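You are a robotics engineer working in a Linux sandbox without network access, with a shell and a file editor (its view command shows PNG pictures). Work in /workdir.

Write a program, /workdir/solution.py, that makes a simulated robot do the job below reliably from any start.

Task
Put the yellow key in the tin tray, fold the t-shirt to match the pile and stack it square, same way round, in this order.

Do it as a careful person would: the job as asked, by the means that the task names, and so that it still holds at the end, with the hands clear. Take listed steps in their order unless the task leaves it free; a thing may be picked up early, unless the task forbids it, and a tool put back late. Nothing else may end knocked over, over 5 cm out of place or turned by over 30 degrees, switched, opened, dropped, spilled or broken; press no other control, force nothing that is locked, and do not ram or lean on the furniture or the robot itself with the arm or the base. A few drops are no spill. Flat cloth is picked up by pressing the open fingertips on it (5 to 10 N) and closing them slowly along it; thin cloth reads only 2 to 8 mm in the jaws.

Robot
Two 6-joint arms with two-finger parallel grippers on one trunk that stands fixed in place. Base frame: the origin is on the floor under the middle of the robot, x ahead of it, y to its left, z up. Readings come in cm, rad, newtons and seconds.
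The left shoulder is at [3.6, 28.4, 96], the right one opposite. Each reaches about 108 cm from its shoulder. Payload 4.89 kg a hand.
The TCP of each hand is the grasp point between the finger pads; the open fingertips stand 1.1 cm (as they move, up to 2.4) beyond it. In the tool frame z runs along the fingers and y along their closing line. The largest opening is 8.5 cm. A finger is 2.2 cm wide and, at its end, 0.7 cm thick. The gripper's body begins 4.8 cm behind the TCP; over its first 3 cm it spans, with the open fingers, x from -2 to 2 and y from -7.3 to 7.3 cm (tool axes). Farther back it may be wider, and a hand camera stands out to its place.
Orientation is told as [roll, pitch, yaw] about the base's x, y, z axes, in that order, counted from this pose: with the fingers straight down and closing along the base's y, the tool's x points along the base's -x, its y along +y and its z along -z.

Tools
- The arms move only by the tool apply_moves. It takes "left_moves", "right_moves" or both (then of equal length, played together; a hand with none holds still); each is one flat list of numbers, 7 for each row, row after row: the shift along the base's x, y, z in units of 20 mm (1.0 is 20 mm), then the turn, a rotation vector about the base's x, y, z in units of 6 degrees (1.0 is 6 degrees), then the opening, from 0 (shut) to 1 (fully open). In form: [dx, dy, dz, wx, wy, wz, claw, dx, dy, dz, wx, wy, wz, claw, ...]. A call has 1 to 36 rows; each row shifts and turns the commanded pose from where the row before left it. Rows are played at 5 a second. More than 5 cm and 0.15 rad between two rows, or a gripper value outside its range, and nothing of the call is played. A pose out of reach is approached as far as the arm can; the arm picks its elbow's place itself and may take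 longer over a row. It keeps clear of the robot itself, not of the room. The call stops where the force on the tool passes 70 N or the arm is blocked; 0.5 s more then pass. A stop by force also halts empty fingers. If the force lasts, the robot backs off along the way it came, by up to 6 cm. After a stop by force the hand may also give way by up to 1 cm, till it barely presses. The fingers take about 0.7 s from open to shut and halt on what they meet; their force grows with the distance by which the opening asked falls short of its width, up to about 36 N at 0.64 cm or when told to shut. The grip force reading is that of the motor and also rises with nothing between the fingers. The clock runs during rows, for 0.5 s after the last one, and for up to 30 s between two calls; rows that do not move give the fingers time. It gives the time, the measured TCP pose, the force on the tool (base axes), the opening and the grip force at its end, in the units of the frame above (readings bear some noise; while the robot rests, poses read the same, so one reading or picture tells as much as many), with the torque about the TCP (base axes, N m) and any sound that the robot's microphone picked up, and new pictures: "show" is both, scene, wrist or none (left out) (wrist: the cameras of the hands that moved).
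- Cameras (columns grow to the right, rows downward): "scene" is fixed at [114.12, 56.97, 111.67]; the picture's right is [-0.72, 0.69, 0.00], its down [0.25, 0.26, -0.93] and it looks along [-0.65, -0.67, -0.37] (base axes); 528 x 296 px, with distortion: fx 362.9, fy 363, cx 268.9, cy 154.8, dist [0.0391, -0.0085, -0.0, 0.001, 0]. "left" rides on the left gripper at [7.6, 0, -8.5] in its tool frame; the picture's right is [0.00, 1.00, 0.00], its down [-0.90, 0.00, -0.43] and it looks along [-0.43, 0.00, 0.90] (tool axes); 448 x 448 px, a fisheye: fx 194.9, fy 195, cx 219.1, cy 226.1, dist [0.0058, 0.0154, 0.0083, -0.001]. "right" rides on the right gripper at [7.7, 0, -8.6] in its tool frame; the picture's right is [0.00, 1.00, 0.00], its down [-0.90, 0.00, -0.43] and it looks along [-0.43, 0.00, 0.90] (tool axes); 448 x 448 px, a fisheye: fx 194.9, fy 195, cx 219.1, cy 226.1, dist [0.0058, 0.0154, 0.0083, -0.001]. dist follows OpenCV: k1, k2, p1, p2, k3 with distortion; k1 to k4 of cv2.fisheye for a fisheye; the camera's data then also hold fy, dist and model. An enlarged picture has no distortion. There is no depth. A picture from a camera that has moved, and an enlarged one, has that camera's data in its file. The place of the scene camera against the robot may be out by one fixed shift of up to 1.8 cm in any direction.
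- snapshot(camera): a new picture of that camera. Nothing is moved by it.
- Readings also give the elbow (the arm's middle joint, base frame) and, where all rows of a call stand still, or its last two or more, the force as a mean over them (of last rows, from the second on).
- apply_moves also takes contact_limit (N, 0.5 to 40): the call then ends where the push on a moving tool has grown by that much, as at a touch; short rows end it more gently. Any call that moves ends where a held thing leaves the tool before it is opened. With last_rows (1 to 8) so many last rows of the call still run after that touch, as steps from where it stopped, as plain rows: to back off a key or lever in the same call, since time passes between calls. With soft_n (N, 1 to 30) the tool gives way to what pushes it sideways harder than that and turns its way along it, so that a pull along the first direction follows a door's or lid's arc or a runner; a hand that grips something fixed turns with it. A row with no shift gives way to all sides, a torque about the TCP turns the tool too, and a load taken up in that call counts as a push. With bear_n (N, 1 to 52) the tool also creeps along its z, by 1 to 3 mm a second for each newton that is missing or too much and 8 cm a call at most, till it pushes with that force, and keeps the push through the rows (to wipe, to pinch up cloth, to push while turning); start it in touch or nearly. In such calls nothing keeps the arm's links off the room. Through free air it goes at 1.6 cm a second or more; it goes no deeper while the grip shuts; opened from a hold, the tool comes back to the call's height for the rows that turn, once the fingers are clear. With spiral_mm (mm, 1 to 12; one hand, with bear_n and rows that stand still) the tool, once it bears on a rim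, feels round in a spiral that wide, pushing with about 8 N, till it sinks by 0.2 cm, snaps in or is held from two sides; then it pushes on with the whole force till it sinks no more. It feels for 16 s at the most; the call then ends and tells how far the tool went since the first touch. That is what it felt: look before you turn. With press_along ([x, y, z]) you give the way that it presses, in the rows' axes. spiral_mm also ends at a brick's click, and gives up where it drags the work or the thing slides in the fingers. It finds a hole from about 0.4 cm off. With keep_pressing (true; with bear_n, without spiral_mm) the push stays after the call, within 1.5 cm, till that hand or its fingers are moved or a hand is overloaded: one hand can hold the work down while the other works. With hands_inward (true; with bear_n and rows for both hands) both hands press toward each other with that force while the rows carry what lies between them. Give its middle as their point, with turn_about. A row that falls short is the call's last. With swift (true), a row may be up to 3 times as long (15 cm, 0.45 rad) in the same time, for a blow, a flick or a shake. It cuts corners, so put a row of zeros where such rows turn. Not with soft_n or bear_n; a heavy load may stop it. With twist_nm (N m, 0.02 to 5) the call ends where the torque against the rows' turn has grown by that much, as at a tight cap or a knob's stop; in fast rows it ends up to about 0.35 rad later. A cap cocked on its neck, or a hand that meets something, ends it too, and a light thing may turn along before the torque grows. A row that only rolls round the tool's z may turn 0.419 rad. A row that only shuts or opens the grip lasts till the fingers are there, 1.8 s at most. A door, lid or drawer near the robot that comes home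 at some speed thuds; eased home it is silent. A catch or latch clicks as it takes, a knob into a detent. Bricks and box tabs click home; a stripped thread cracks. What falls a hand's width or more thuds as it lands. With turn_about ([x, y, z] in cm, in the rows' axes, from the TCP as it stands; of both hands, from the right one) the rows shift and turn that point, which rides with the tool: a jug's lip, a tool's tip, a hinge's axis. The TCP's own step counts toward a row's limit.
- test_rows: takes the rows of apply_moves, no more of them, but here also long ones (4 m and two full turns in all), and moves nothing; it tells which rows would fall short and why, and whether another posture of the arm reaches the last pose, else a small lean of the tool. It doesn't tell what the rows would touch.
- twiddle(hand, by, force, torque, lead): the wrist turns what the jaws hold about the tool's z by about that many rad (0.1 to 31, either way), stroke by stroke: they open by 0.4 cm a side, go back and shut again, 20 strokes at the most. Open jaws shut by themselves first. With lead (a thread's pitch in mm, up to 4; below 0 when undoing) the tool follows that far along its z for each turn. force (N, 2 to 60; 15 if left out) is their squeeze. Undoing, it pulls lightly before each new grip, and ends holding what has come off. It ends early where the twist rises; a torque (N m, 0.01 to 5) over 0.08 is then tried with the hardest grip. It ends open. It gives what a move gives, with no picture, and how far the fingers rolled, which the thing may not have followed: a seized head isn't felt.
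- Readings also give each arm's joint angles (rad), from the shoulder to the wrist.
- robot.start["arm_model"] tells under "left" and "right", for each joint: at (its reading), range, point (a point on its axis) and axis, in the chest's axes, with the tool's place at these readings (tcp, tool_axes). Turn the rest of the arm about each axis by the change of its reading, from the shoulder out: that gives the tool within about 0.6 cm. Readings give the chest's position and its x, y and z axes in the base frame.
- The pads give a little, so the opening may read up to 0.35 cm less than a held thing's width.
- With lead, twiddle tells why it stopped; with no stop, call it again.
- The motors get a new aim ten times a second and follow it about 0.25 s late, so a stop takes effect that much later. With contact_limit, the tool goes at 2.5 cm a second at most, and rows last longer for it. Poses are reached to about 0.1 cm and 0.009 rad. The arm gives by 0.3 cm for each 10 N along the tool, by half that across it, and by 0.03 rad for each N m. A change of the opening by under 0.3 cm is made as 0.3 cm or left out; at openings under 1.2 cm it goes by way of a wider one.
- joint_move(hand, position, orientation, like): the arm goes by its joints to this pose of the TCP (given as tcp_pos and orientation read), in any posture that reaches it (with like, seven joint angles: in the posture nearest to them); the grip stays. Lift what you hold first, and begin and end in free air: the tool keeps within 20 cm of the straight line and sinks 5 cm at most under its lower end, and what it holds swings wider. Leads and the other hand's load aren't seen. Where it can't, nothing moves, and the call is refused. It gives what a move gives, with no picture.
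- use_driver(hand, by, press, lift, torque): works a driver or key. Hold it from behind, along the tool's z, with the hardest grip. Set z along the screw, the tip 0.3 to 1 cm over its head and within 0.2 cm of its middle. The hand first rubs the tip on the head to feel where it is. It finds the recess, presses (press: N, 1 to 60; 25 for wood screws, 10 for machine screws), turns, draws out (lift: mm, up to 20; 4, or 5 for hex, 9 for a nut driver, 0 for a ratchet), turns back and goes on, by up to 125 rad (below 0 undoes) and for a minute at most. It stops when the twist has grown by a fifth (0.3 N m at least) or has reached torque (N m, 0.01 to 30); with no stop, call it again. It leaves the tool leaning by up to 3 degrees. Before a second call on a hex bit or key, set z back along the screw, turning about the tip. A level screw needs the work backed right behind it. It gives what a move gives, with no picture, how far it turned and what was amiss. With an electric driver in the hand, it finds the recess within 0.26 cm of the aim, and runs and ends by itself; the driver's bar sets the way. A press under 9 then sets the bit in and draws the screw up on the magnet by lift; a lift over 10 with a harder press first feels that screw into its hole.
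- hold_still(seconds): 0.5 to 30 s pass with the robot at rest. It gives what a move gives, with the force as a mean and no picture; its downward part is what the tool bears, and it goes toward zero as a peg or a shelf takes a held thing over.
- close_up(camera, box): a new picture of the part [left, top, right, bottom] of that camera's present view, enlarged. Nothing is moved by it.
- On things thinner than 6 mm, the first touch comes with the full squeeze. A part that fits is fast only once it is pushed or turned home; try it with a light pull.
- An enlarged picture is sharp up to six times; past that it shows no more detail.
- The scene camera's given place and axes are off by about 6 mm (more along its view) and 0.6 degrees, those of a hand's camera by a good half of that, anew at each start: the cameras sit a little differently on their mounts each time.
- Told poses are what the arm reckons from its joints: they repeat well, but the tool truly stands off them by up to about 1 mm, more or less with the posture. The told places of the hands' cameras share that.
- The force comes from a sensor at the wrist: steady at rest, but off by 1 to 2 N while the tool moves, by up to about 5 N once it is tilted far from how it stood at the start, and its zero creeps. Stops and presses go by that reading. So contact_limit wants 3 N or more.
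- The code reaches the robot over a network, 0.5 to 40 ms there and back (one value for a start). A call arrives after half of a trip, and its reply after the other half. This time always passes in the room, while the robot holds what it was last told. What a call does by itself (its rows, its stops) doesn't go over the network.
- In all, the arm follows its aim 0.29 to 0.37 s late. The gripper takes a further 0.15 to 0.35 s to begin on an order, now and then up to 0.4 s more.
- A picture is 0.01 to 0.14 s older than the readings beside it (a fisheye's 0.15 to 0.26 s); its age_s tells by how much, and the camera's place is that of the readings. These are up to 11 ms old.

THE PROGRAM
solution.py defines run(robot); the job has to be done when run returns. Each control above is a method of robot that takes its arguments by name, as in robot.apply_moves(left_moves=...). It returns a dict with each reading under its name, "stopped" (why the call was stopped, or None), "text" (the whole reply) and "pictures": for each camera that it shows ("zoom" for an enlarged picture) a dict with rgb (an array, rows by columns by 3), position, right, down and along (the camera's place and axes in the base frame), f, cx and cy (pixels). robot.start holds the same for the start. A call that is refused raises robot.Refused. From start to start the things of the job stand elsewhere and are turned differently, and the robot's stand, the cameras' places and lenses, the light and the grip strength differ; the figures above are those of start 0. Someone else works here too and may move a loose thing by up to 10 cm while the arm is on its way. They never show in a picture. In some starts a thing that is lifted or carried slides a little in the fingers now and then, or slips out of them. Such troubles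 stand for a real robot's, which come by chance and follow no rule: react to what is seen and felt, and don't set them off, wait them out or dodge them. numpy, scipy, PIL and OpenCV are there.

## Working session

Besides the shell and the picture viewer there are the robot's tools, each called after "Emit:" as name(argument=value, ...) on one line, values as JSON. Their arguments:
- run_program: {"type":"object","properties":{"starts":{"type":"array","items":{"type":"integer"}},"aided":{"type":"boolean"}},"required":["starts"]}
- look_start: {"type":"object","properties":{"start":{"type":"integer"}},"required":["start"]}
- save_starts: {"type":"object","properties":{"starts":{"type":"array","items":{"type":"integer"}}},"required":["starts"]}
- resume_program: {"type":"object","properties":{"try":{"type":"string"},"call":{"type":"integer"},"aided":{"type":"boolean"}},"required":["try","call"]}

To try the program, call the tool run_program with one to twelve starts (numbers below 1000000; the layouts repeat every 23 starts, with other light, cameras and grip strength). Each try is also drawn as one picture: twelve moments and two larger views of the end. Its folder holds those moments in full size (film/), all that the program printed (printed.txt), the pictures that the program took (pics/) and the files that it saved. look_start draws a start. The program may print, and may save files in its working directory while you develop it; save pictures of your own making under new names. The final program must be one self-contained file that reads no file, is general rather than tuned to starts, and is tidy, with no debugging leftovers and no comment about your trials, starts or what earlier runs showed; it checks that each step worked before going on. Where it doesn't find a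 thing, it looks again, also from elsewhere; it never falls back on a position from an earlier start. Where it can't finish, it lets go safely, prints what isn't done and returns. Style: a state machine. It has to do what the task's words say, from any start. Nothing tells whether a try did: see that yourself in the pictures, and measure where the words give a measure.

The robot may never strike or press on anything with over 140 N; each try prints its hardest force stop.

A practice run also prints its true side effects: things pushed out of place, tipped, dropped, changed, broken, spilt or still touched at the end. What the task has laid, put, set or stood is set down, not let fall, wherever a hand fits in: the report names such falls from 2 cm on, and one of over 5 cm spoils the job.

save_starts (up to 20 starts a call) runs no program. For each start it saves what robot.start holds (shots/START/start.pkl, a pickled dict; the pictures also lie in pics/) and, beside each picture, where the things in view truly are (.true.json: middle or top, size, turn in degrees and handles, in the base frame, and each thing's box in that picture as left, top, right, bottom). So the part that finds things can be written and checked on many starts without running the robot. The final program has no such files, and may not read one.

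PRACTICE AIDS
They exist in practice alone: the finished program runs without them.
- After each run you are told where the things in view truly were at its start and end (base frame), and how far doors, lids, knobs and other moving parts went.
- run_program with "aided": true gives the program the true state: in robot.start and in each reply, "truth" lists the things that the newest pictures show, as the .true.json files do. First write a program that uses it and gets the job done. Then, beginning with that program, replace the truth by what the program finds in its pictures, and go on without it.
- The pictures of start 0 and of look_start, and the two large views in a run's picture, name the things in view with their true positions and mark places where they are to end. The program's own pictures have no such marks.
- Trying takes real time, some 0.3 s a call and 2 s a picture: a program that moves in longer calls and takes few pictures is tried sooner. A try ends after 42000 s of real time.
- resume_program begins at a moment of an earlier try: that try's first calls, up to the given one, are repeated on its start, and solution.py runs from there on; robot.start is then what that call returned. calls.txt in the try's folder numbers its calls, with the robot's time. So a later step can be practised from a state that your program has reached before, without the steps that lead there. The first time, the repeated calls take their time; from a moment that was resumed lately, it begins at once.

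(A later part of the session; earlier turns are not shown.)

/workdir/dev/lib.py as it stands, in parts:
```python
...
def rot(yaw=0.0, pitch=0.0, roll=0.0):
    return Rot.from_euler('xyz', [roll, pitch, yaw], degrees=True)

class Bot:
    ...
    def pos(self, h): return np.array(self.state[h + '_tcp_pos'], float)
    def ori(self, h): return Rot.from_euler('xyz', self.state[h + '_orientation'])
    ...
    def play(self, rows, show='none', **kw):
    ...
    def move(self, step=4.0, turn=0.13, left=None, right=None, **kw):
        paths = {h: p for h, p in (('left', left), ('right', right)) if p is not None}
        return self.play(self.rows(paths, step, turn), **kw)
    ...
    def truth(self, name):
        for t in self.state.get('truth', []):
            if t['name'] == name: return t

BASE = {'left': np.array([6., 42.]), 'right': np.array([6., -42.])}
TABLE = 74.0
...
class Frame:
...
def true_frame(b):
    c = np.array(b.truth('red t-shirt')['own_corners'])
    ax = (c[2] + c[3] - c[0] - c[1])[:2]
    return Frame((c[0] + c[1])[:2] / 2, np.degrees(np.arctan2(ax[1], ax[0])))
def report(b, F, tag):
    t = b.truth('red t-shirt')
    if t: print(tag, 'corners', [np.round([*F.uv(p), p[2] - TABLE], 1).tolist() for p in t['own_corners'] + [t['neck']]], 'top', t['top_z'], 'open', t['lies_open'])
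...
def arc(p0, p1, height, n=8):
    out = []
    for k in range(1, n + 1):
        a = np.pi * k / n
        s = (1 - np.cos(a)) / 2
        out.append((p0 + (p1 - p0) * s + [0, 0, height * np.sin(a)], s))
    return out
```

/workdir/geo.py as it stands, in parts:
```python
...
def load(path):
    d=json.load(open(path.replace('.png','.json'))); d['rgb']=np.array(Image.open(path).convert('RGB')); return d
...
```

View /workdir/view/o.png

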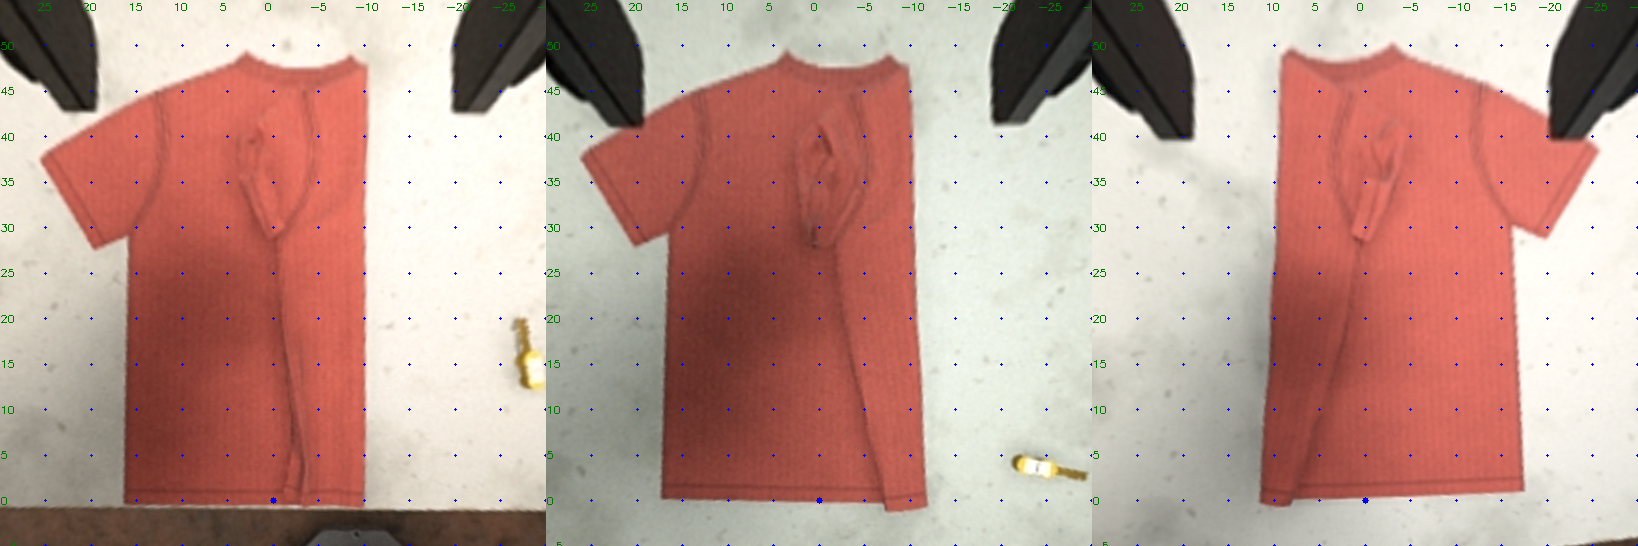

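View /workdir/view/m.png

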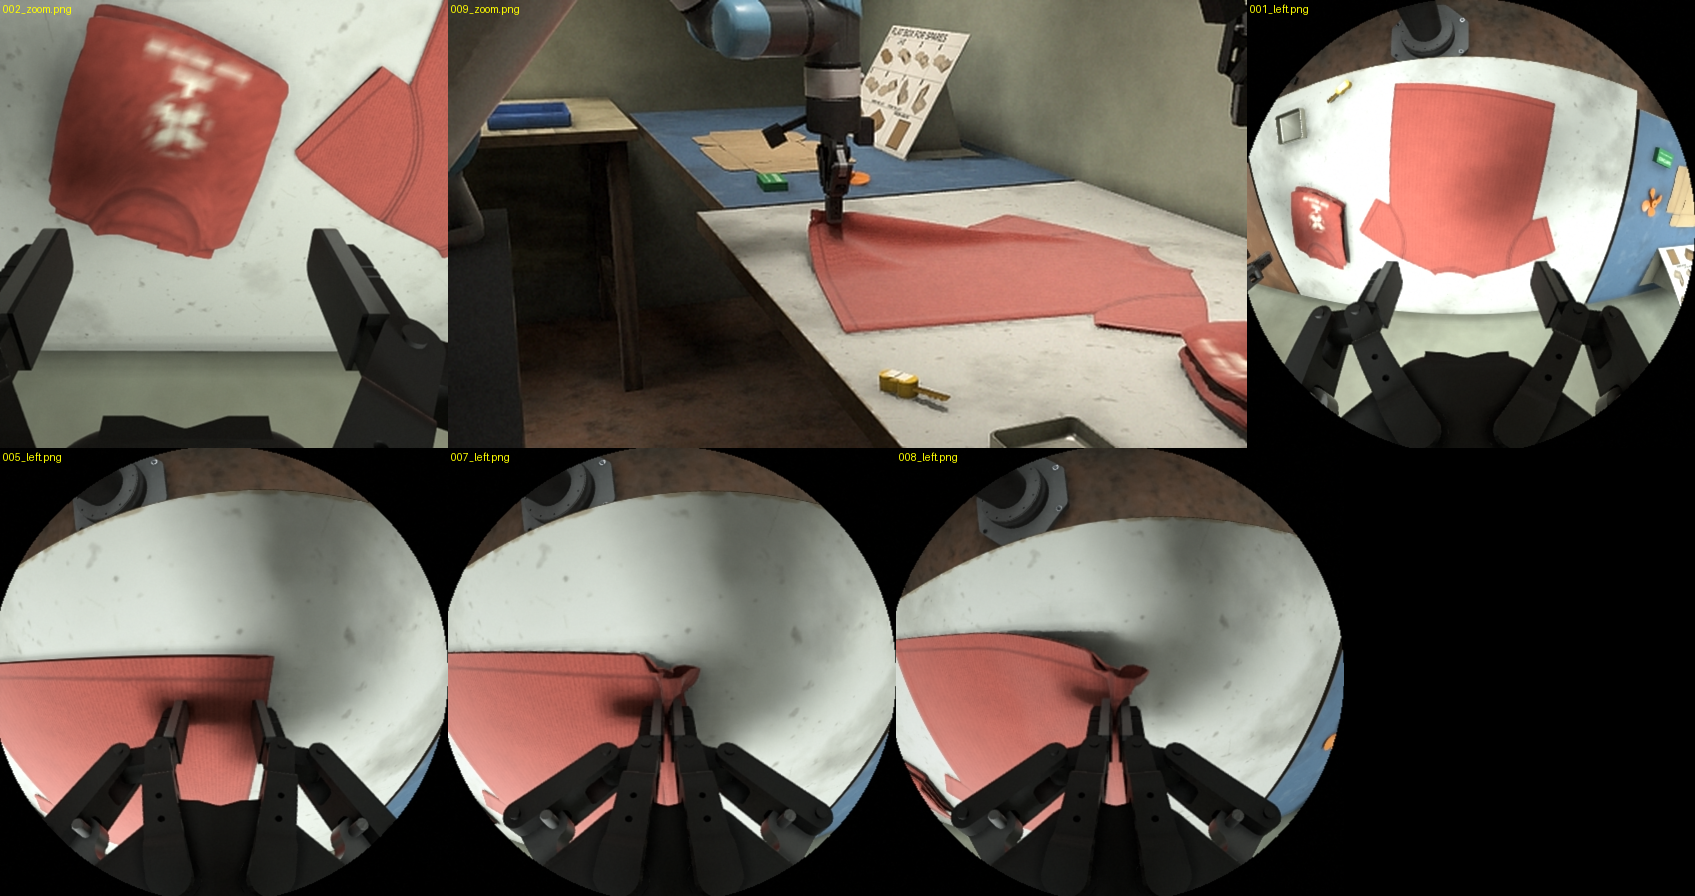

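```bash
cd /workdir; cat > dev/lib2.py <<'E'

def project(pic, P):
    d = np.asarray(P, float) - np.asarray(pic['position'])
    x = d @ np.asarray(pic['right']); y = d @ np.asarray(pic['down']); z = d @ np.asarray(pic['along'])
    k = pic['dist']
    r = np.hypot(x, y) + 1e-9; th = np.arctan2(r, z); t2 = th * th
    td = th * (1 + t2 * (k[0] + t2 * (k[1] + t2 * (k[2] + t2 * k[3]))))
    return np.stack([pic['f'] * x / r * td + pic['cx'], pic['fy'] * y / r * td + pic['cy']], -1)
def red_grid(pic, F, us, vs, z):
    U, V = np.meshgrid(us, vs, indexing='ij')
    P = np.stack([F.org[0] + U * F.ax[0] + V * F.ly[0], F.org[1] + U * F.ax[1] + V * F.ly[1], np.full_like(U, TABLE + z)], -1)
    uv = project(pic, P).astype(np.float32)
    im = cv2.remap(pic['rgb'], uv[..., 0], uv[..., 1], cv2.INTER_LINEAR).astype(float)
    return (im[..., 0] - im[..., 1] > 0.27 * im[..., 0]) & (im[..., 0] > 85)
def margin(h, p, R):
    z = R.apply([0, 0, -1]); W = np.array(p) - 24.2 * z
    d = W[:2] - BASE[h]; r = np.linalg.norm(d)
    a = np.arctan2(d[1], d[0]) + (1 if h == 'left' else -1) * np.arcsin(min(1, 13.4 / r))
    f = np.array([np.cos(a), np.sin(a), 0]); n = np.array([-f[1], f[0], 0])
    a5 = np.cross(z, n); a5 /= np.linalg.norm(a5)
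    w1 = W - 10 * a5 - [*BASE[h], 96]
    return 81.7 - np.hypot(w1 @ f, w1[2])
def reach(h, p, make, lo=0, hi=42, need=1.2):
    for t in np.arange(lo, hi + 1, 2.0):
        if margin(h, p, make(t)) >= need: break
    return make(t)
def tcp_for(tip, R, ext=2.35): return np.array(tip) - ext * R.apply([0, 0, -1])
def tip_of(b, h): return b.pos(h) + 2.35 * b.ori(h).apply([0, 0, -1])
def fast_pinch(b, hands, n=5, down=0.12, show='none', depth=3.5, rise=0.06):
    for h in hands:
        b.move(**{h: [(b.pos(h) - [0, 0, depth], None, None)]}, step=0.5, contact_limit=3.5)
    rows = {}
    for h in hands:
        c = b.claw[h]
        rows[h] = [[0, 0, -down / 2, 0, 0, 0, c]] + [[0, 0, rise / n / 2, 0, 0, 0, c * (1 - (k + 1) / n)] for k in range(n)] + [[0, 0, 0, 0, 0, 0, 0]]
    b.play(rows, show=show)
E
cat > dev/e3.py <<'E'
VAR = {57.36: dict(s=21, pu=37.3, pv=26.0, du=1.5, two=False, nose=4, alpha=10, edge=50, pile=(90.9, -22.4, 8.5)),
       70.47: dict(s=16, pu=35.0, pv=24.4, du=1.0, two=True, nose=5, alpha=25, edge=45, pile=(80.2, -27.6, 12.5)),
       69.14: dict(s=18, pu=37.3, pv=25.3, du=0.0, two=True, nose=-4, alpha=55, edge=50, pile=(89.8, -30.8, -2.5)),
       54.5: dict(s=14, pu=35.0, pv=24.4, du=2.0, two=False, nose=-4, alpha=55, edge=60, pile=None),
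       51.52: dict(s=5, pu=33.0, pv=23.3, du=1.0, two=False, nose=4, alpha=25, edge=55, pile=(89.9, -10.6, -14.5)),
       52.18: dict(s=4, pu=33.0, pv=22.6, du=0.0, two=True, nose=6, alpha=0, edge=45, pile=(86.0, -23.5, -18.5))}
def side(b, F, sg, V):
    h = 'left'
    tip0 = F.P(V['pu'], sg * V['pv'], 0.25)
    R0 = reach(h, tip0 + [0, 0, 2.4], lambda t: rot(F.yaw) * rot(0, -t))
    p = tcp_for(tip0, R0); p[:2] = tip0[:2]; p[2] = TABLE + 3.4
    b.move(left=[(p + [0, 0, 5], R0, 0.42), (p, R0, 0.42)], step=4.8, turn=0.145)
    fast_pinch(b, [h], show='wrist')
    t0 = tip_of(b, h)
    inner = V['pv'] - 1.8
    travel = 2 * (inner - 11.4)
    t1 = t0 - sg * travel * np.array([*F.ly, 0]) + V['du'] * np.array([*F.ax, 0]); t1[2] = TABLE + 1.7
    path = []
    for tip, s in arc(t0, t1, 0.33 * travel):
        mk = lambda t: rot(F.yaw) * rot(0, 0, sg * 42 * s) * rot(0, -t)
        R = reach(h, tip + [0, 0, 2.2], mk)
        path.append((tcp_for(tip, R), R, 0))
    b.move(left=path, step=4, turn=0.145, show='wrist')
    report(b, F, 'held')
    p = b.pos(h); d = -sg * np.array([*F.ly, 0])
    b.move(left=[(p + [0, 0, 0.4], None, 0.25), (p + [0, 0, 0.5] + 0.3 * d, None, 0.25), (p + [0, 0, 0.5] + 0.6 * d, None, 0.25), (p + [0, 0, 0.5] + 5 * d, None, None), (p + [-2, 0, 6] + 7 * d, None, None)], step=2.5)
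def look(b, F, tag, u=20, z=34, right=None):
    p = F.P(u, 0, z); p[0] = min(p[0], 84)
    kw = dict(left=[(p, rot(F.yaw), 1)])
    if right is not None: kw['right'] = [right]
    b.move(**kw, step=4.8, turn=0.145, show='both')
    report(b, F, tag)
def fit(model, pts):
    model = np.array(model, float); pts = np.array(pts)[:, :2]
    a = model - model.mean(0); c = pts - pts.mean(0)
    th = np.arctan2((a[:, 0] * c[:, 1] - a[:, 1] * c[:, 0]).sum(), (a * c).sum())
    F = Frame([0, 0], np.degrees(th)); m = model.mean(0)
    return Frame(pts.mean(0) - m[0] * F.ax - m[1] * F.ly, F.yaw)
def run(robot):
    b = Bot(robot)
    F = true_frame(b)
    V = VAR[robot.start['left_tcp_pos'][0]]
    print(V, 'frame', F.org, F.yaw)
    side(b, F, -1, V)
    look(b, F, 'after R')
    t = b.truth('red t-shirt')
    F = fit([(0, 18.2), (38.6, 27.45), (48.3, 0)], [t['own_corners'][1], t['own_corners'][2], t['neck']])
    print('FRAME', F.org, F.yaw)
    side(b, F, 1, V)
    look(b, F, 'after L')
    us = np.arange(-4, 54, 0.1); vs = np.arange(-18, 18, 0.1)
    m = red_grid(b.last['pictures']['left'], F, us, vs, 0.6)
    mid = []
    for u in (5, 15, 25, 35, 43):
        j = np.where(m[int((u + 4) * 10)])[0]; mid.append((u, (vs[j[0]] + vs[j[-1]]) / 2)); print('u', u, vs[j[0]].round(1), vs[j[-1]].round(1))
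    k, c = np.polyfit(*np.array(mid).T, 1)
    i = np.where(m[:, int((c + 18) * 10)])[0]
    F = Frame(F.P(us[i[0]], c), F.yaw + np.degrees(np.arctan(k)))
    print('FRAME', F.org, F.yaw)
    hands = {'left': 7.3, 'right': -7.3} if V['two'] else {'left': 0.0}
    spin = {'left': -90, 'right': 90}
    pre = {}
    for h, v in hands.items():
        R = rot(F.yaw + spin[h]); p = F.P(2.2, v, 3.7)
        pre[h] = [(p + [0, 0, 6], R, 0.42), (p, R, 0.42)]
    b.move(**pre, step=4.8, turn=0.145)
    fast_pinch(b, list(hands), show='both')
    nose_u = (V['edge'] + V['nose'] - F.org[0]) / F.ax[0]
    back = min(19.5, V['edge'] + V['nose'] - 30); hz = np.sqrt(20.5 ** 2 - back ** 2)
    paths = {}
    for h, v in hands.items():
        pts = [(1.0, 3.0, 0), (nose_u - back, hz, 20)]
        a0 = np.arctan2(hz, -back)
        for a in np.linspace(a0, 0, 7)[1:]:
            r = 20.2 - 2.2 * np.sin(a)
            pts.append((nose_u + r * np.cos(a), 2.6 + (r - 2.6) * np.sin(a), np.interp(a, [0, a0], [-25, 20])))
        paths[h] = []
        for u, z, pitch in pts:
            tip = F.P(u, v, z)
            R = reach(h, tip + [0, 0, 2.2], lambda t: rot(F.yaw) * rot(0, -pitch - t) * rot(spin[h]), hi=60)
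            paths[h].append((tcp_for(tip, R), R, 0))
    b.move(**{h: p[:2] for h, p in paths.items()}, step=4, turn=0.145, show='both')
    report(b, F, 'dragged')
    b.move(**{h: p[2:] for h, p in paths.items()}, step=4, turn=0.145, show='both')
    report(b, F, 'folded')
    d = np.array([*F.ax, 0])
    b.move(**{h: [(b.pos(h) + [0, 0, 0.3], None, 0.25), (b.pos(h) + [0, 0, 0.4] + 0.3 * d, None, 0.25), (b.pos(h) + [0, 0, 0.4] + 0.6 * d, None, 0.25), (b.pos(h) + [0, 0, 0.4] + 4 * d, None, None), (b.pos(h) + [0, 0, 8] + 4 * d, None, None)] for h in hands}, step=2.5)
    F = Frame(F.P(nose_u, 0), F.yaw)
    look(b, F, 'half', u=12, z=24, right=([60, -22, 105], rot(0), 1))
    us = np.arange(-8, 32, 0.1)
    m = red_grid(b.last['pictures']['left'], F, us, vs, 1.0)
    j = np.where(m[160])[0]; c = (vs[j[0]] + vs[j[-1]]) / 2
    i = np.where(m[:, int((c + 18) * 10)])[0]
    print('packet', us[i[0]], us[i[-1]], vs[j[0]], vs[j[-1]])
    F = Frame(F.P(us[i[0]], c), F.yaw)
    print('FRAME', F.org, F.yaw)
    ps = [t for t in b.last['truth'] if t['name'].startswith('folded')]
    G = Frame(V['pile'][:2], V['pile'][2]) if V['pile'] else Frame(ps[0]['centre'], ps[0]['yaw'] + 90)
    print('PILE', G.org, G.yaw)
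    al = V['alpha']; h = 'right'
    tool = lambda yaw, a, s: rot(yaw) * rot(0, -a) * rot(s)
    park = ([50, 55, 112], rot(0), 1)
    R = tool(F.yaw, al, 90); z = R.apply([0, 0, -1]); d = np.array([*F.ax, 0])
    b.move(left=[park], right=[([F.org[0] - 3, -12, 98], tool(F.yaw, al / 2, 60), 0.6)], step=4.8, turn=0.145)
    if V['nose'] < 0:
        p = tcp_for(F.P(3.0, 0, 1.0), R)
        b.move(right=[(p - 7 * d + [0, 0, 10], R, 0.7), (p - 7 * d, R, 0.7), (p, R, 0.7)], step=4, turn=0.145, show='both')
        b.move(right=[(p + [0, 0, 0.2 * k], R, 0.7 - 0.14 * k) for k in range(1, 6)] + [(None, None, 0)], show='both')
    else:
        g = 5.0
        up = np.cross(z, [*F.ly, 0])
        p = F.P(-0.8, 0, 0) + (g / 2) * up - 2.1 * z + [0, 0, 1.5]
        b.move(right=[(p + [0, 0, 8], R, g / 8.5), (p, R, g / 8.5)], step=4, turn=0.145)
        b.move(right=[(p - [0, 0, 3], None, None)], step=0.5, contact_limit=3.5, show='both')
        p = b.pos(h); drop = max(0, g / 2 * up[2] - 0.5)
        b.move(right=[(p - [0, 0, 0.12], None, None)] + [(p - [0, 0, 0.12 + drop * k / 5], None, g / 8.5 * (1 - k / 5)) for k in range(1, 6)] + [(None, None, 0)], show='both')
    t0 = tip_of(b, h); path = []
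    for k in range(1, 6):
        a = np.pi / 2 * k / 5
        R = tool(F.yaw, al * (1 - k / 5), 90)
        tip = t0 + 14 * (1 - np.cos(a)) * d + [0, 0, 31 * np.sin(a)]
        R = reach(h, tip + [0, 0, 2.3], lambda t: tool(F.yaw, al * (1 - k / 5) + t, 90))
        path.append((tcp_for(tip, R), R, 0))
    b.move(right=path, step=4, turn=0.145, show='both')
    report(b, F, 'lifted')
    far = G.P(14, 0, 30.5)
    t0 = tip_of(b, h); path = []
    for k in range(1, 7):
        tip = t0 + (far - t0) * k / 6
        R = reach(h, tip + [0, 0, 2.3], lambda t: tool(F.yaw + (G.yaw - F.yaw) * k / 6, t, 90 - 30 * k), hi=50)
        path.append((tcp_for(tip, R), R, 0))
    b.move(right=path, left=[(b.pos('left') + (np.array([62, 20, 100]) - b.pos('left')) * k / 6, rot(0, 0, -45 * k / 6), 1) for k in range(1, 7)], step=4, turn=0.145, show='both')
    report(b, G, 'over')
    path = []
    for u, z, a in [(13, 26, 10), (9, 23, 20), (3, 18, 30), (-3, 12.5, 40), (-7, 8, 48), (-9.2, 5.6, 52)]:
        tip = G.P(u, 0, z)
        R = reach(h, tip + [0, 0, 2.3], lambda t: tool(G.yaw, a + t, -90), hi=40)
        path.append((tcp_for(tip, R), R, 0))
    b.move(right=path[:3], step=3, turn=0.145, show='both')
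    b.robot_snap = robot.snapshot(camera='left')
    b.move(right=path[3:], step=3, turn=0.145, show='both')
    report(b, G, 'laid')
    p = b.pos(h); d = np.array([*G.ax, 0])
    b.move(right=[(p + [0, 0, 0.1], None, 0.35), (p + [0, 0, 0.2], None, 0.35), (p + [0, 0, 0.3], None, 0.35), (p - 4.5 * d + [0, 0, 1.5], None, None), (p - 6 * d + [0, 0, 8], None, None)], step=2.5)
    p = G.P(2, 0, 28); p[0] = min(p[0], 90)
    b.move(right=[(p, rot(G.yaw), 1)], step=4.8, turn=0.145, show='both')
    report(b, G, 'end')
E
cat dev/lib.py dev/lib2.py dev/e3.py > solution.py
cat > dev/mock.py <<'E'
"""Kinematic stand-in, only to catch errors in the code before a slow run."""
import pickle, json, numpy as np, sys
from scipy.spatial.transform import Rotation as Rot
class Mock:
    class Refused(Exception): pass
    def __init__(s, n, hook=None):
        s.start = pickle.load(open(f'/workdir/shots/{n}/start.pkl', 'rb'))
        th = {}
        for c in ['scene', 'left', 'right']:
            for t in json.load(open(f'/workdir/shots/{n}/pics/000_{c}.true.json'))['things']: th[t['name']] = t
        th.setdefault('folded red t-shirt', dict(name='folded red t-shirt', centre=[95, -17, 75], yaw=-95))
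        s.start['truth'] = list(th.values()); s.s = dict(s.start); s.hook = hook
    def snapshot(s, camera): return dict(s.s)
    def apply_moves(s, show='none', contact_limit=None, **kw):
        n = 0
        for h in ('left', 'right'):
            if h + '_moves' not in kw: continue
            rows = np.array(kw[h + '_moves']).reshape(-1, 7); n = len(rows); assert n <= 36
            p = np.array(s.s[h + '_tcp_pos']); R = Rot.from_euler('xyz', s.s[h + '_orientation'])
            for r in rows:
                assert np.linalg.norm(r[:3]) * 2 <= 5 and np.radians(np.linalg.norm(r[3:6]) * 6) <= 0.15 and 0 <= r[6] <= 1
                p = p + 2 * r[:3]; R = Rot.from_rotvec(np.radians(6 * r[3:6])) * R
                if s.hook: s.hook(h, p, R)
                if contact_limit and p[2] < 76.6: break
            s.s[h + '_tcp_pos'] = p.round(2).tolist(); s.s[h + '_orientation'] = R.as_euler('xyz').round(3).tolist(); s.s[h + '_finger_gap'] = round(max(0.3, r[6] * 8.5), 2)
        s.s['time'] += n * 0.2 + 0.5
        return dict(s.s)
E
python3 - <<'E'
import sys; sys.path.insert(0,'dev')
import solution as S, mock, numpy as np, io, contextlib
def rg(pic,F,us,vs,z):
    U,V=np.meshgrid(us,vs,indexing='ij'); return (U>0)&(U<(48 if us[-1]>40 else 24))&(abs(V)<10.7)
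S.red_grid=rg
for n in [21,16,18,14,5,4]:
    bad=[]
    def hook(h,p,R):
        m=S.margin(h,p,R)
        if m<0.3: bad.append((h,p.round(0).tolist(),round(m,1)))
    o=io.StringIO()
    with contextlib.redirect_stdout(o): S.run(mock.Mock(n,hook))
    print(n,len(bad),bad[:12])
    if n==18: print(o.getvalue()[:6000])
E
```

```text
21 4 [('left', [90.0, 17.0, 78.0], np.float64(-0.7)), ('left', [89.0, 17.0, 80.0], np.float64(-0.5)), ('left', [88.0, 16.0, 82.0], np.float64(-0.4)), ('left', [88.0, 15.0, 83.0], np.float64(-0.3))]
16 7 [('right', [73.0, 13.0, 79.0], np.float64(-0.9)), ('right', [75.0, 13.0, 79.0], np.float64(-2.3)), ('right', [75.0, 13.0, 81.0], np.float64(-2.6)), ('right', [75.0, 13.0, 83.0], np.float64(-2.8)), ('right', [75.0, 13.0, 85.0], np.float64(-3.1)), ('right', [75.0, 13.0, 87.0], np.float64(-3.5)), ('right', [74.0, 11.0, 88.0], np.float64(-0.4))]
18 10 [('left', [90.0, 16.0, 78.0], np.float64(-0.8)), ('left', [90.0, 13.0, 78.0], np.float64(-2.0)), ('left', [90.0, 13.0, 80.0], np.float64(-1.8)), ('left', [89.0, 12.0, 82.0], np.float64(-1.8)), ('left', [89.0, 11.0, 83.0], np.float64(-1.7)), ('right', [72.0, 10.0, 79.0], np.float64(-1.1)), ('right', [72.0, 10.0, 81.0], np.float64(-1.3)), ('right', [72.0, 10.0, 83.0], np.float64(-1.6)), ('right', [72.0, 10.0, 85.0], np.float64(-1.9)), ('right', [72.0, 10.0, 87.0], np.float64(-2.2))]
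{'s': 18, 'pu': 37.3, 'pv': 25.3, 'du': 0.0, 'two': True, 'nose': -4, 'alpha': 55, 'edge': 50, 'pile': (89.8, -30.8, -2.5)} frame [53.1 16.4] 3.6364752599483845
t=2.7 real=0.0 l p=[91.93, -6.48, 77.4] o=[0.0, -24.0, 3.6] f=[0.0, 0.0, 0.0] gap=3.57 gf=0.1 
t=4.6 real=0.0 l p=[91.93, -6.48, 76.4] o=[0.0, -24.0, 3.6] f=[0.0, 0.0, 0.0] gap=3.57 gf=0.1 
t=6.5 real=0.0 l p=[91.93, -6.48, 76.34] o=[0.0, -24.0, 3.6] f=[0.0, 0.0, 0.0] gap=0.3 gf=0.1 
t=9.6 real=0.0 l p=[91.25, 19.3, 77.45] o=[-42.0, 0.0, 3.6] f=[0.0, 0.0, 0.0] gap=0.3 gf=0.1 
held corners [[0.0, -18.2, 0.2], [-0.0, 18.2, 0.3], [38.6, 27.4, 0.3], [38.6, -27.4, 0.3], [48.4, 0.0, 0.2]] top 74.7 open 1.0
t=11.7 real=0.0 l p=[88.81, 26.29, 83.45] o=[-42.0, 0.0, 3.6] f=[0.0, 0.0, 0.0] gap=2.12 gf=0.1 
t=13.6 real=0.0 l p=[73.06, 17.67, 108.0] o=[-0.0, 0.0, 3.6] f=[0.0, 0.0, 0.0] gap=8.5 gf=0.1 
after R corners [[0.0, -18.2, 0.2], [-0.0, 18.2, 0.3], [38.6, 27.4, 0.3], [38.6, -27.4, 0.3], [48.4, 0.0, 0.2]] top 74.7 open 1.0
FRAME [53.12809742 16.40244754] 3.652103380562615
t=16.3 real=0.0 l p=[88.74, 44.03, 77.4] o=[0.0, 0.0, 3.7] f=[0.0, 0.0, 0.0] gap=3.57 gf=0.1 
t=18.2 real=0.0 l p=[88.74, 44.03, 76.4] o=[0.0, 0.0, 3.7] f=[0.0, 0.0, 0.0] gap=3.57 gf=0.1 
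t=20.1 real=0.0 l p=[88.74, 44.03, 76.34] o=[0.0, 0.0, 3.7] f=[0.0, 0.0, 0.0] gap=0.3 gf=0.1 
t=23.0 real=0.0 l p=[90.14, 18.3, 77.44] o=[42.2, -4.5, -0.3] f=[0.0, 0.0, 0.0] gap=0.3 gf=0.1 
held corners [[0.0, -18.2, 0.2], [-0.1, 18.2, 0.3], [38.6, 27.4, 0.3], [38.6, -27.4, 0.3], [48.4, 0.0, 0.2]] top 74.7 open 1.0
t=25.1 real=0.0 l p=[88.59, 11.31, 83.44] o=[42.2, -4.5, -0.3] f=[0.0, 0.0, 0.0] gap=2.12 gf=0.1 
t=27.0 real=0.0 l p=[73.09, 17.68, 108.0] o=[-0.0, 0.0, 3.7] f=[0.0, 0.0, 0.0] gap=8.5 gf=0.1 
after L corners [[0.0, -18.2, 0.2], [-0.1, 18.2, 0.3], [38.6, 27.4, 0.3], [38.6, -27.4, 0.3], [48.4, 0.0, 0.2]] top 74.7 open 1.0
u 5 -10.7 10.6
u 15 -10.7 10.6
u 25 -10.7 10.6
u 35 -10.7 10.6
u 43 -10.7 10.6
FRAME [53.13128233 16.35254908] 3.652103380562615
t=30.3 real=0.0 l p=[54.86, 23.78, 77.7] o=[0.0, 0.0, -86.3] f=[0.0, 0.0, 0.0] gap=3.57 gf=0.1 | r p=[55.79, 9.21, 77.7] o=[0.0, 0.0, 93.7] f=[0.0, 0.0, 0.0] gap=3.57 gf=0.0 
t=32.2 real=0.0 l p=[54.86, 23.78, 76.2] o=[0.0, 0.0, -86.3] f=[0.0, 0.0, 0.0] gap=3.57 gf=0.1 
t=34.1 real=0.0 r p=[55.79, 9.21, 76.2] o=[0.0, 0.0, 93.7] f=[0.0, 0.0, 0.0] gap=3.57 gf=0.0 
t=36.0 real=0.0 l p=[54.86, 23.78, 76.14] o=[0.0, 0.0, -86.3] f=[0.0, 0.0, 0.0] gap=0.3 gf=0.1 | r p=[55.79, 9.21, 76.14] o=[0.0, 0.0, 93.7] f=[0.0, 0.0, 0.0] gap=0.3 gf=0.0 
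t=38.1 real=0.0 l p=[28.77, 22.11, 89.02] o=[20.0, 0.0, -86.3] f=[0.0, 0.0, 0.0] gap=0.3 gf=0.1 | r p=[29.7, 7.54, 89.02] o=[-20.0, -0.0, 93.7] f=[0.0, 0.0, 0.0] gap=0.3 gf=0.0 
dragged corners [[0.0, -18.2, 0.2], [-0.1, 18.3, 0.3], [38.6, 27.4, 0.3], [38.6, -27.4, 0.3], [48.4, 0.1, 0.2]] top 74.7 open 1.0
t=41.2 real=0.0 l p=[66.69, 24.53, 78.73] o=[-25.0, 0.0, -86.3] f=[0.0, 0.0, 0.0] gap=0.3 gf=0.1 | r p=[67.62, 9.96, 78.73] o=[25.0, 0.0, 93.7] f=[0.0, 0.0, 0.0] gap=0.3 gf=0.0 
folded corners [[0.0, -18.2, 0.2], [-0.1, 18.3, 0.3], [38.6, 27.4, 0.3], [38.6, -27.4, 0.3], [48.4, 0.1, 0.2]] top 74.7 open 1.0
t=43.5 real=0.0 l p=[70.68, 24.78, 86.73] o=[-25.0, 0.0, -86.3] f=[0.0, 0.0, 0.0] gap=2.12 gf=0.1 | r p=[71.61, 10.21, 86.73] o=[25.0, 0.0, 93.7] f=[0.0, 0.0, 0.0] gap=2.12 gf=0.0 
t=46.4 real=0.0 l p=[57.98, 16.66, 98.0] o=[0.0, 0.0, 3.7] f=[0.0, 0.0, 0.0] gap=8.5 gf=0.1 | r p=[60.0, -22.0, 105.0] o=[0.0, 0.0, -0.0] f=[0.0, 0.0, 0.0] gap=8.5 gf=0.0 
half corners [[7.2, -18.2, 0.2], [7.1, 18.3, 0.3], [45.7, 27.4, 0.3], [45.7, -27.4, 0.3], [55.5, 0.1, 0.2]] top 74.7 open 1.0
packet 0.09999999999997122 23.999999999999886 -10.699999999999896 10.600000000000406
FRAME [46.10298183 15.85384712] 3.652103380562615
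PILE [ 89.8 -30.8] -2.5
t=48.7 real=0.0 l p=[50.0, 55.0, 112.0] o=[0.0, 0.0, -0.0] f=[0.0, 0.0, 0.0] gap=8.5 gf=0.1 | r p=[43.1, -12.0, 98.0] o=[-24.3, -13.3, 66.5] f=[0.0, 0.0, 0.0] gap=5.1 gf=0.0 
t=51.8 real=0.0 r p=[47.18, 15.92, 76.35] o=[-55.0, 0.0, 93.7] f=[0.0, 0.0, 0.0] gap=5.95 gf=0.0 
t=53.5 real=0.0 r p=[47.18, 15.92, 77.35] o=[-55.0, 0.0, 93.7] f=[0.0, 0.0, 0.0] gap=0.3 gf=0.0 
t=56.4 real=0.0 r p=[63.07, 16.94, 109.35] o=[0.0, -0.0, 93.7] f=[0.0, 0.0, 0.0] gap=0.3 gf=0.0 
lifted corners [[7.1, -18.1, 0.2], [7.0, 18.3, 0.3], [45.6, 27.5, 0.3], [45.6, -27.3, 0.3], [55.4, 0.1, 0.2]] top 74.7 open 1.0
t=61.7 real=0.0 l p=[62.0, 20.0, 100.0] o=[-45.0, 0.0, 0.0] f=[0.0, 0.0, 0.0] gap=8.5 gf=0.1 | r p=[102.54, -31.36, 106.49] o=[32.0, -0.0, -92.5] f=[0.0, 0.0, 0.0] gap=0.3 gf=0.0 
over corners [[-36.7, 27.4, 0.2], [-40.7, 63.7, 0.3], [-3.3, 76.9, 0.3], [2.6, 22.4, 0.3], [9.4, 50.8, 0.2]] top 74.7 open 1.0
t=63.6 real=0.0 r p=[91.62, -30.88, 94.04] o=[30.0, -0.0, -92.5] f=[0.0, 0.0, 0.0] gap=0.3 gf=0.0 
t=65.7 real=0.0 r p=[78.76, -30.32, 81.05] o=[52.0, -0.0, -92.5] f=[0.0, 0.0, 0.0] gap=0.3 gf=0.0 
laid corners [[-36.7, 27.4, 0.2], [-40.7, 63.7, 0.3], [-3.3, 76.9, 0.3], [2.6, 22.4, 0.3], [9.4, 50.8, 0.2]] top 74.7 open 1.0
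t=67.8 real=0.0 r p=[72.77, -30.06, 89.05] o=[52.0, 0.0, -92.5] f=[0.0, 0.0, 0.0] gap=2.97 gf=0.0 
t=70.9 real=0.0 r p=[90.0, -30.89, 102.0] o=[-0.0, -0.0, -2.5] f=[0.0, 0.0, 0.0] gap=8.5 gf=0.0 
end corners [[-36.7, 27.4, 0.2], [-40.7, 63.7, 0.3], [-3.3, 76.9, 0.3], [2.6, 22.4, 0.3], [9.4, 50.8, 0.2]] top 74.7 open 1.0

14 14 [('right', [59.0, 39.0, 95.0], np.float64(-0.6)), ('right', [61.0, 39.0, 98.0], np.float64(-0.1)), ('right', [63.0, 38.0, 102.0], np.float64(-0.7)), ('right', [65.0, 38.0, 105.0], np.float64(-1.9)), ('right', [67.0, 38.0, 107.0], np.float64(-3.6)), ('right', [69.0, 38.0, 108.0], np.float64(-5.4)), ('right', [71.0, 37.0, 109.0], np.float64(-7.5)), ('right', [73.0, 35.0, 109.0], np.float64(-5.8)), ('right', [74.0, 33.0, 108.0], np.float64(-4.3)), ('right', [76.0, 30.0, 108.0], np.float64(-2.9)), ('right', [77.0, 28.0, 108.0], np.float64(-1.7)), ('right', [79.0, 26.0, 108.0], np.float64(-0.8))]
5 43 [('left', [96.0, 41.0, 78.0], np.float64(0.0)), ('right', [59.0, 37.0, 88.0], np.float64(-0.3)), ('right', [59.0, 41.0, 87.0], np.float64(-3.4)), ('right', [60.0, 44.0, 86.0], np.float64(-6.6)), ('right', [60.0, 44.0, 82.0], np.float64(-6.2)), ('right', [60.0, 44.0, 78.0], np.float64(-6.0)), ('right', [60.0, 44.0, 78.0], np.float64(-6.0)), ('right', [60.0, 44.0, 78.0], np.float64(-6.0)), ('right', [60.0, 44.0, 77.0], np.float64(-6.0)), ('right', [60.0, 44.0, 77.0], np.float64(-6.0)), ('right', [60.0, 44.0, 76.0], np.float64(-6.0)), ('right', [60.0, 44.0, 76.0], np.float64(-6.0))]
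4 8 [('right', [72.0, 14.0, 79.0], np.float64(0.2)), ('right', [73.0, 14.0, 79.0], np.float64(-1.0)), ('right', [75.0, 13.0, 79.0], np.float64(-2.3)), ('right', [75.0, 13.0, 81.0], np.float64(-2.5)), ('right', [75.0, 13.0, 83.0], np.float64(-2.8)), ('right', [75.0, 13.0, 85.0], np.float64(-3.1)), ('right', [75.0, 13.0, 87.0], np.float64(-3.4)), ('right', [74.0, 10.0, 88.0], np.float64(-0.3))]
```

```bash
cd /workdir; cat >> dev/lib2.py <<'E'
def radial(h, tip, R0, need=1.2, hi=45):
    d = np.array(tip[:2]) - BASE[h]; d /= np.linalg.norm(d)
    for t in np.arange(0, hi + 1, 2.0):
        R = Rot.from_rotvec(np.radians(t) * np.array([d[1], -d[0], 0])) * R0
        if margin(h, tcp_for(tip, R), R) >= need: break
    return R
def about_closing(h, tip, R0, need=1.2, hi=38):
    best = None
    for t in np.arange(0, hi + 1, 2.0):
        for s in (-1, 1):
            R = R0 * rot(0, s * t); m = margin(h, tcp_for(tip, R), R)
            if m >= need: return R
            if best is None or m > best[0]: best = (m, R)
    return best[1]
def way(h, tip, R0, c=0):
    R = radial(h, tip, R0)
    return (tcp_for(tip, R), R, c)
E
python3 - <<'E'
s=open('dev/e3.py').read()
a=s.index('VAR ='); z=s.index('def side')
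s='''VAR = {57.36: dict(s=21, pu=37.3, pv=26.0, du=1.5, two=False, nose=4, alpha=10, edge=50, pile=(90.9, -22.4, 8.5), y=20),
       70.47: dict(s=16, pu=35.0, pv=24.4, du=1.0, two=True, nose=5, alpha=25, edge=45, pile=(80.2, -27.6, 12.5), y=16),
       69.14: dict(s=18, pu=37.3, pv=25.3, du=0.0, two=True, nose=-4, alpha=55, edge=50, pile=(89.8, -30.8, -2.5), y=15),
       59.6: dict(s=13, pu=35.0, pv=24.4, du=2.0, two=False, nose=-4, alpha=55, edge=60, pile=(91.8, -31.6, -9.5), y=22),
       51.52: dict(s=5, pu=33.0, pv=23.3, du=1.0, two=False, nose=4, alpha=25, edge=55, pile=(89.9, -10.6, -14.5), y=18),
       52.18: dict(s=4, pu=33.0, pv=22.6, du=0.0, two=True, nose=6, alpha=0, edge=45, pile=(86.0, -23.5, -18.5), y=16)}
'''+s[z:]
s=s.replace('''        mk = lambda t: rot(F.yaw) * rot(0, 0, sg * 42 * s) * rot(0, -t)
        R = reach(h, tip + [0, 0, 2.2], mk)
''','''        mk = lambda t: rot(F.yaw) * rot(0, 0, sg * 42 * s) * rot(0, -t)
        R = reach(h, tip + [0, 0, 2.2] - sg * 6 * s * np.array([*F.ly, 0]), mk, hi=30)
        R = radial(h, tip - sg * 6 * s * np.array([*F.ly, 0]), R)
''')
a=s.index("    nose_u = (V['edge']"); z=s.index("    look(b, F, 'half'")
s=s[:a]+'''    back = min(19.5, V['edge'] + V['nose'] - 30); hz = np.sqrt(20.5 ** 2 - back ** 2)
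    N = np.array([V['edge'] + V['nose'], V['y']])
    neck = F.P(48.3, 0)[:2]
    T = N - [back, 0]
    for _ in range(5):
        ax = (neck - T) / np.linalg.norm(neck - T); T = N - back * ax
    D = Frame(T, np.degrees(np.arctan2(ax[1], ax[0])))
    b.move(**{h: [way(h, F.P(1, v, 3), rot(F.yaw + spin[h])), way(h, D.P(0, v, hz), rot(D.yaw) * rot(0, -20) * rot(spin[h]))] for h, v in hands.items()}, step=4, turn=0.145, show='both')
    report(b, D, 'dragged')
    neck = np.array(b.truth('red t-shirt')['neck'][:2]); ax = neck - T
    F = Frame(neck, np.degrees(np.arctan2(ax[1], ax[0])))
    F = Frame(F.P(-23.5, 0), F.yaw)
    print('FRAME', F.org, F.yaw)
    paths = {}
    for h, v in hands.items():
        a0 = np.arctan2(hz, -back); paths[h] = []
        for a in np.linspace(a0, 0, 7)[1:]:
            r = 20.2 - 2.2 * np.sin(a)
            tip = F.P(r * np.cos(a), v, 2.6 + (r - 2.6) * np.sin(a))
            R = rot(F.yaw) * rot(0, -np.interp(a, [0, a0], [-25, 20])) * rot(spin[h])
            R = radial(h, tip + 4 * np.array([*F.ax, 0]), R, need=2)
            paths[h].append((tcp_for(tip, R), R, 0))
    b.move(**paths, step=4, turn=0.145, show='both')
    report(b, F, 'folded')
    d = np.array([*F.ax, 0])
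    b.move(**{h: [(b.pos(h) + [0, 0, 0.3], None, 0.25), (b.pos(h) + [0, 0, 0.4] + 0.3 * d, None, 0.25), (b.pos(h) + [0, 0, 0.4] + 0.6 * d, None, 0.25), (b.pos(h) + [0, 0, 0.4] + 4 * d, None, None), (b.pos(h) + [0, 0, 8] + 3 * d, None, None)] for h in hands}, step=2.5)
'''+s[z:]
s=s.replace('''        R = reach(h, tip + [0, 0, 2.3], lambda t: tool(F.yaw, al * (1 - k / 5) + t, 90))
''','''        R = radial(h, tip, R)
''')
s=s.replace("R = reach(h, tip + [0, 0, 2.3], lambda t: tool(F.yaw + (G.yaw - F.yaw) * k / 6, t, 90 - 30 * k), hi=50)","R = radial(h, tip, tool(F.yaw + (G.yaw - F.yaw) * k / 6, 0, 90 - 30 * k)) if k < 6 else reach(h, tip + [0, 0, 2.3], lambda t: tool(G.yaw, t, -90), hi=56)")
open('dev/e3.py','w').write(s)
E
cat dev/lib.py dev/lib2.py dev/e3.py > solution.py
python3 - <<'E'
import sys; sys.path.insert(0,'dev')
import solution as S, mock, numpy as np, io, contextlib
def rg(pic,F,us,vs,z):
    U,V=np.meshgrid(us,vs,indexing='ij'); return (U>0)&(U<(48 if us[-1]>40 else 24))&(abs(V)<10.7)
S.red_grid=rg
for n in [21,16,18,13,5,4]:
    bad=[]; M=None; st={'drag':False}
    def hook(h,p,R):
        m=S.margin(h,p,R)
        if m<0.0: bad.append((h,p.round(0).tolist(),round(float(m),1)))
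        if h=='left' and p[0]<42 and not st['drag']:
            t=[t for t in M.s['truth'] if t['name']=='red t-shirt'][0]; V=S.VAR[M.start['left_tcp_pos'][0]]
            t['neck']=[V['edge']+V['nose']+23,(V['y']*2+t['neck'][1])/3,74]; st['drag']=True
    o=io.StringIO(); M=mock.Mock(n,hook)
    with contextlib.redirect_stdout(o): S.run(M)
    print(n,len(bad),bad[:12])
E
```

```text
21 0 []
16 0 []
18 0 []
13 0 []
5 1 [('right', [90.0, -11.0, 102.0], -2.4)]
4 0 []
```

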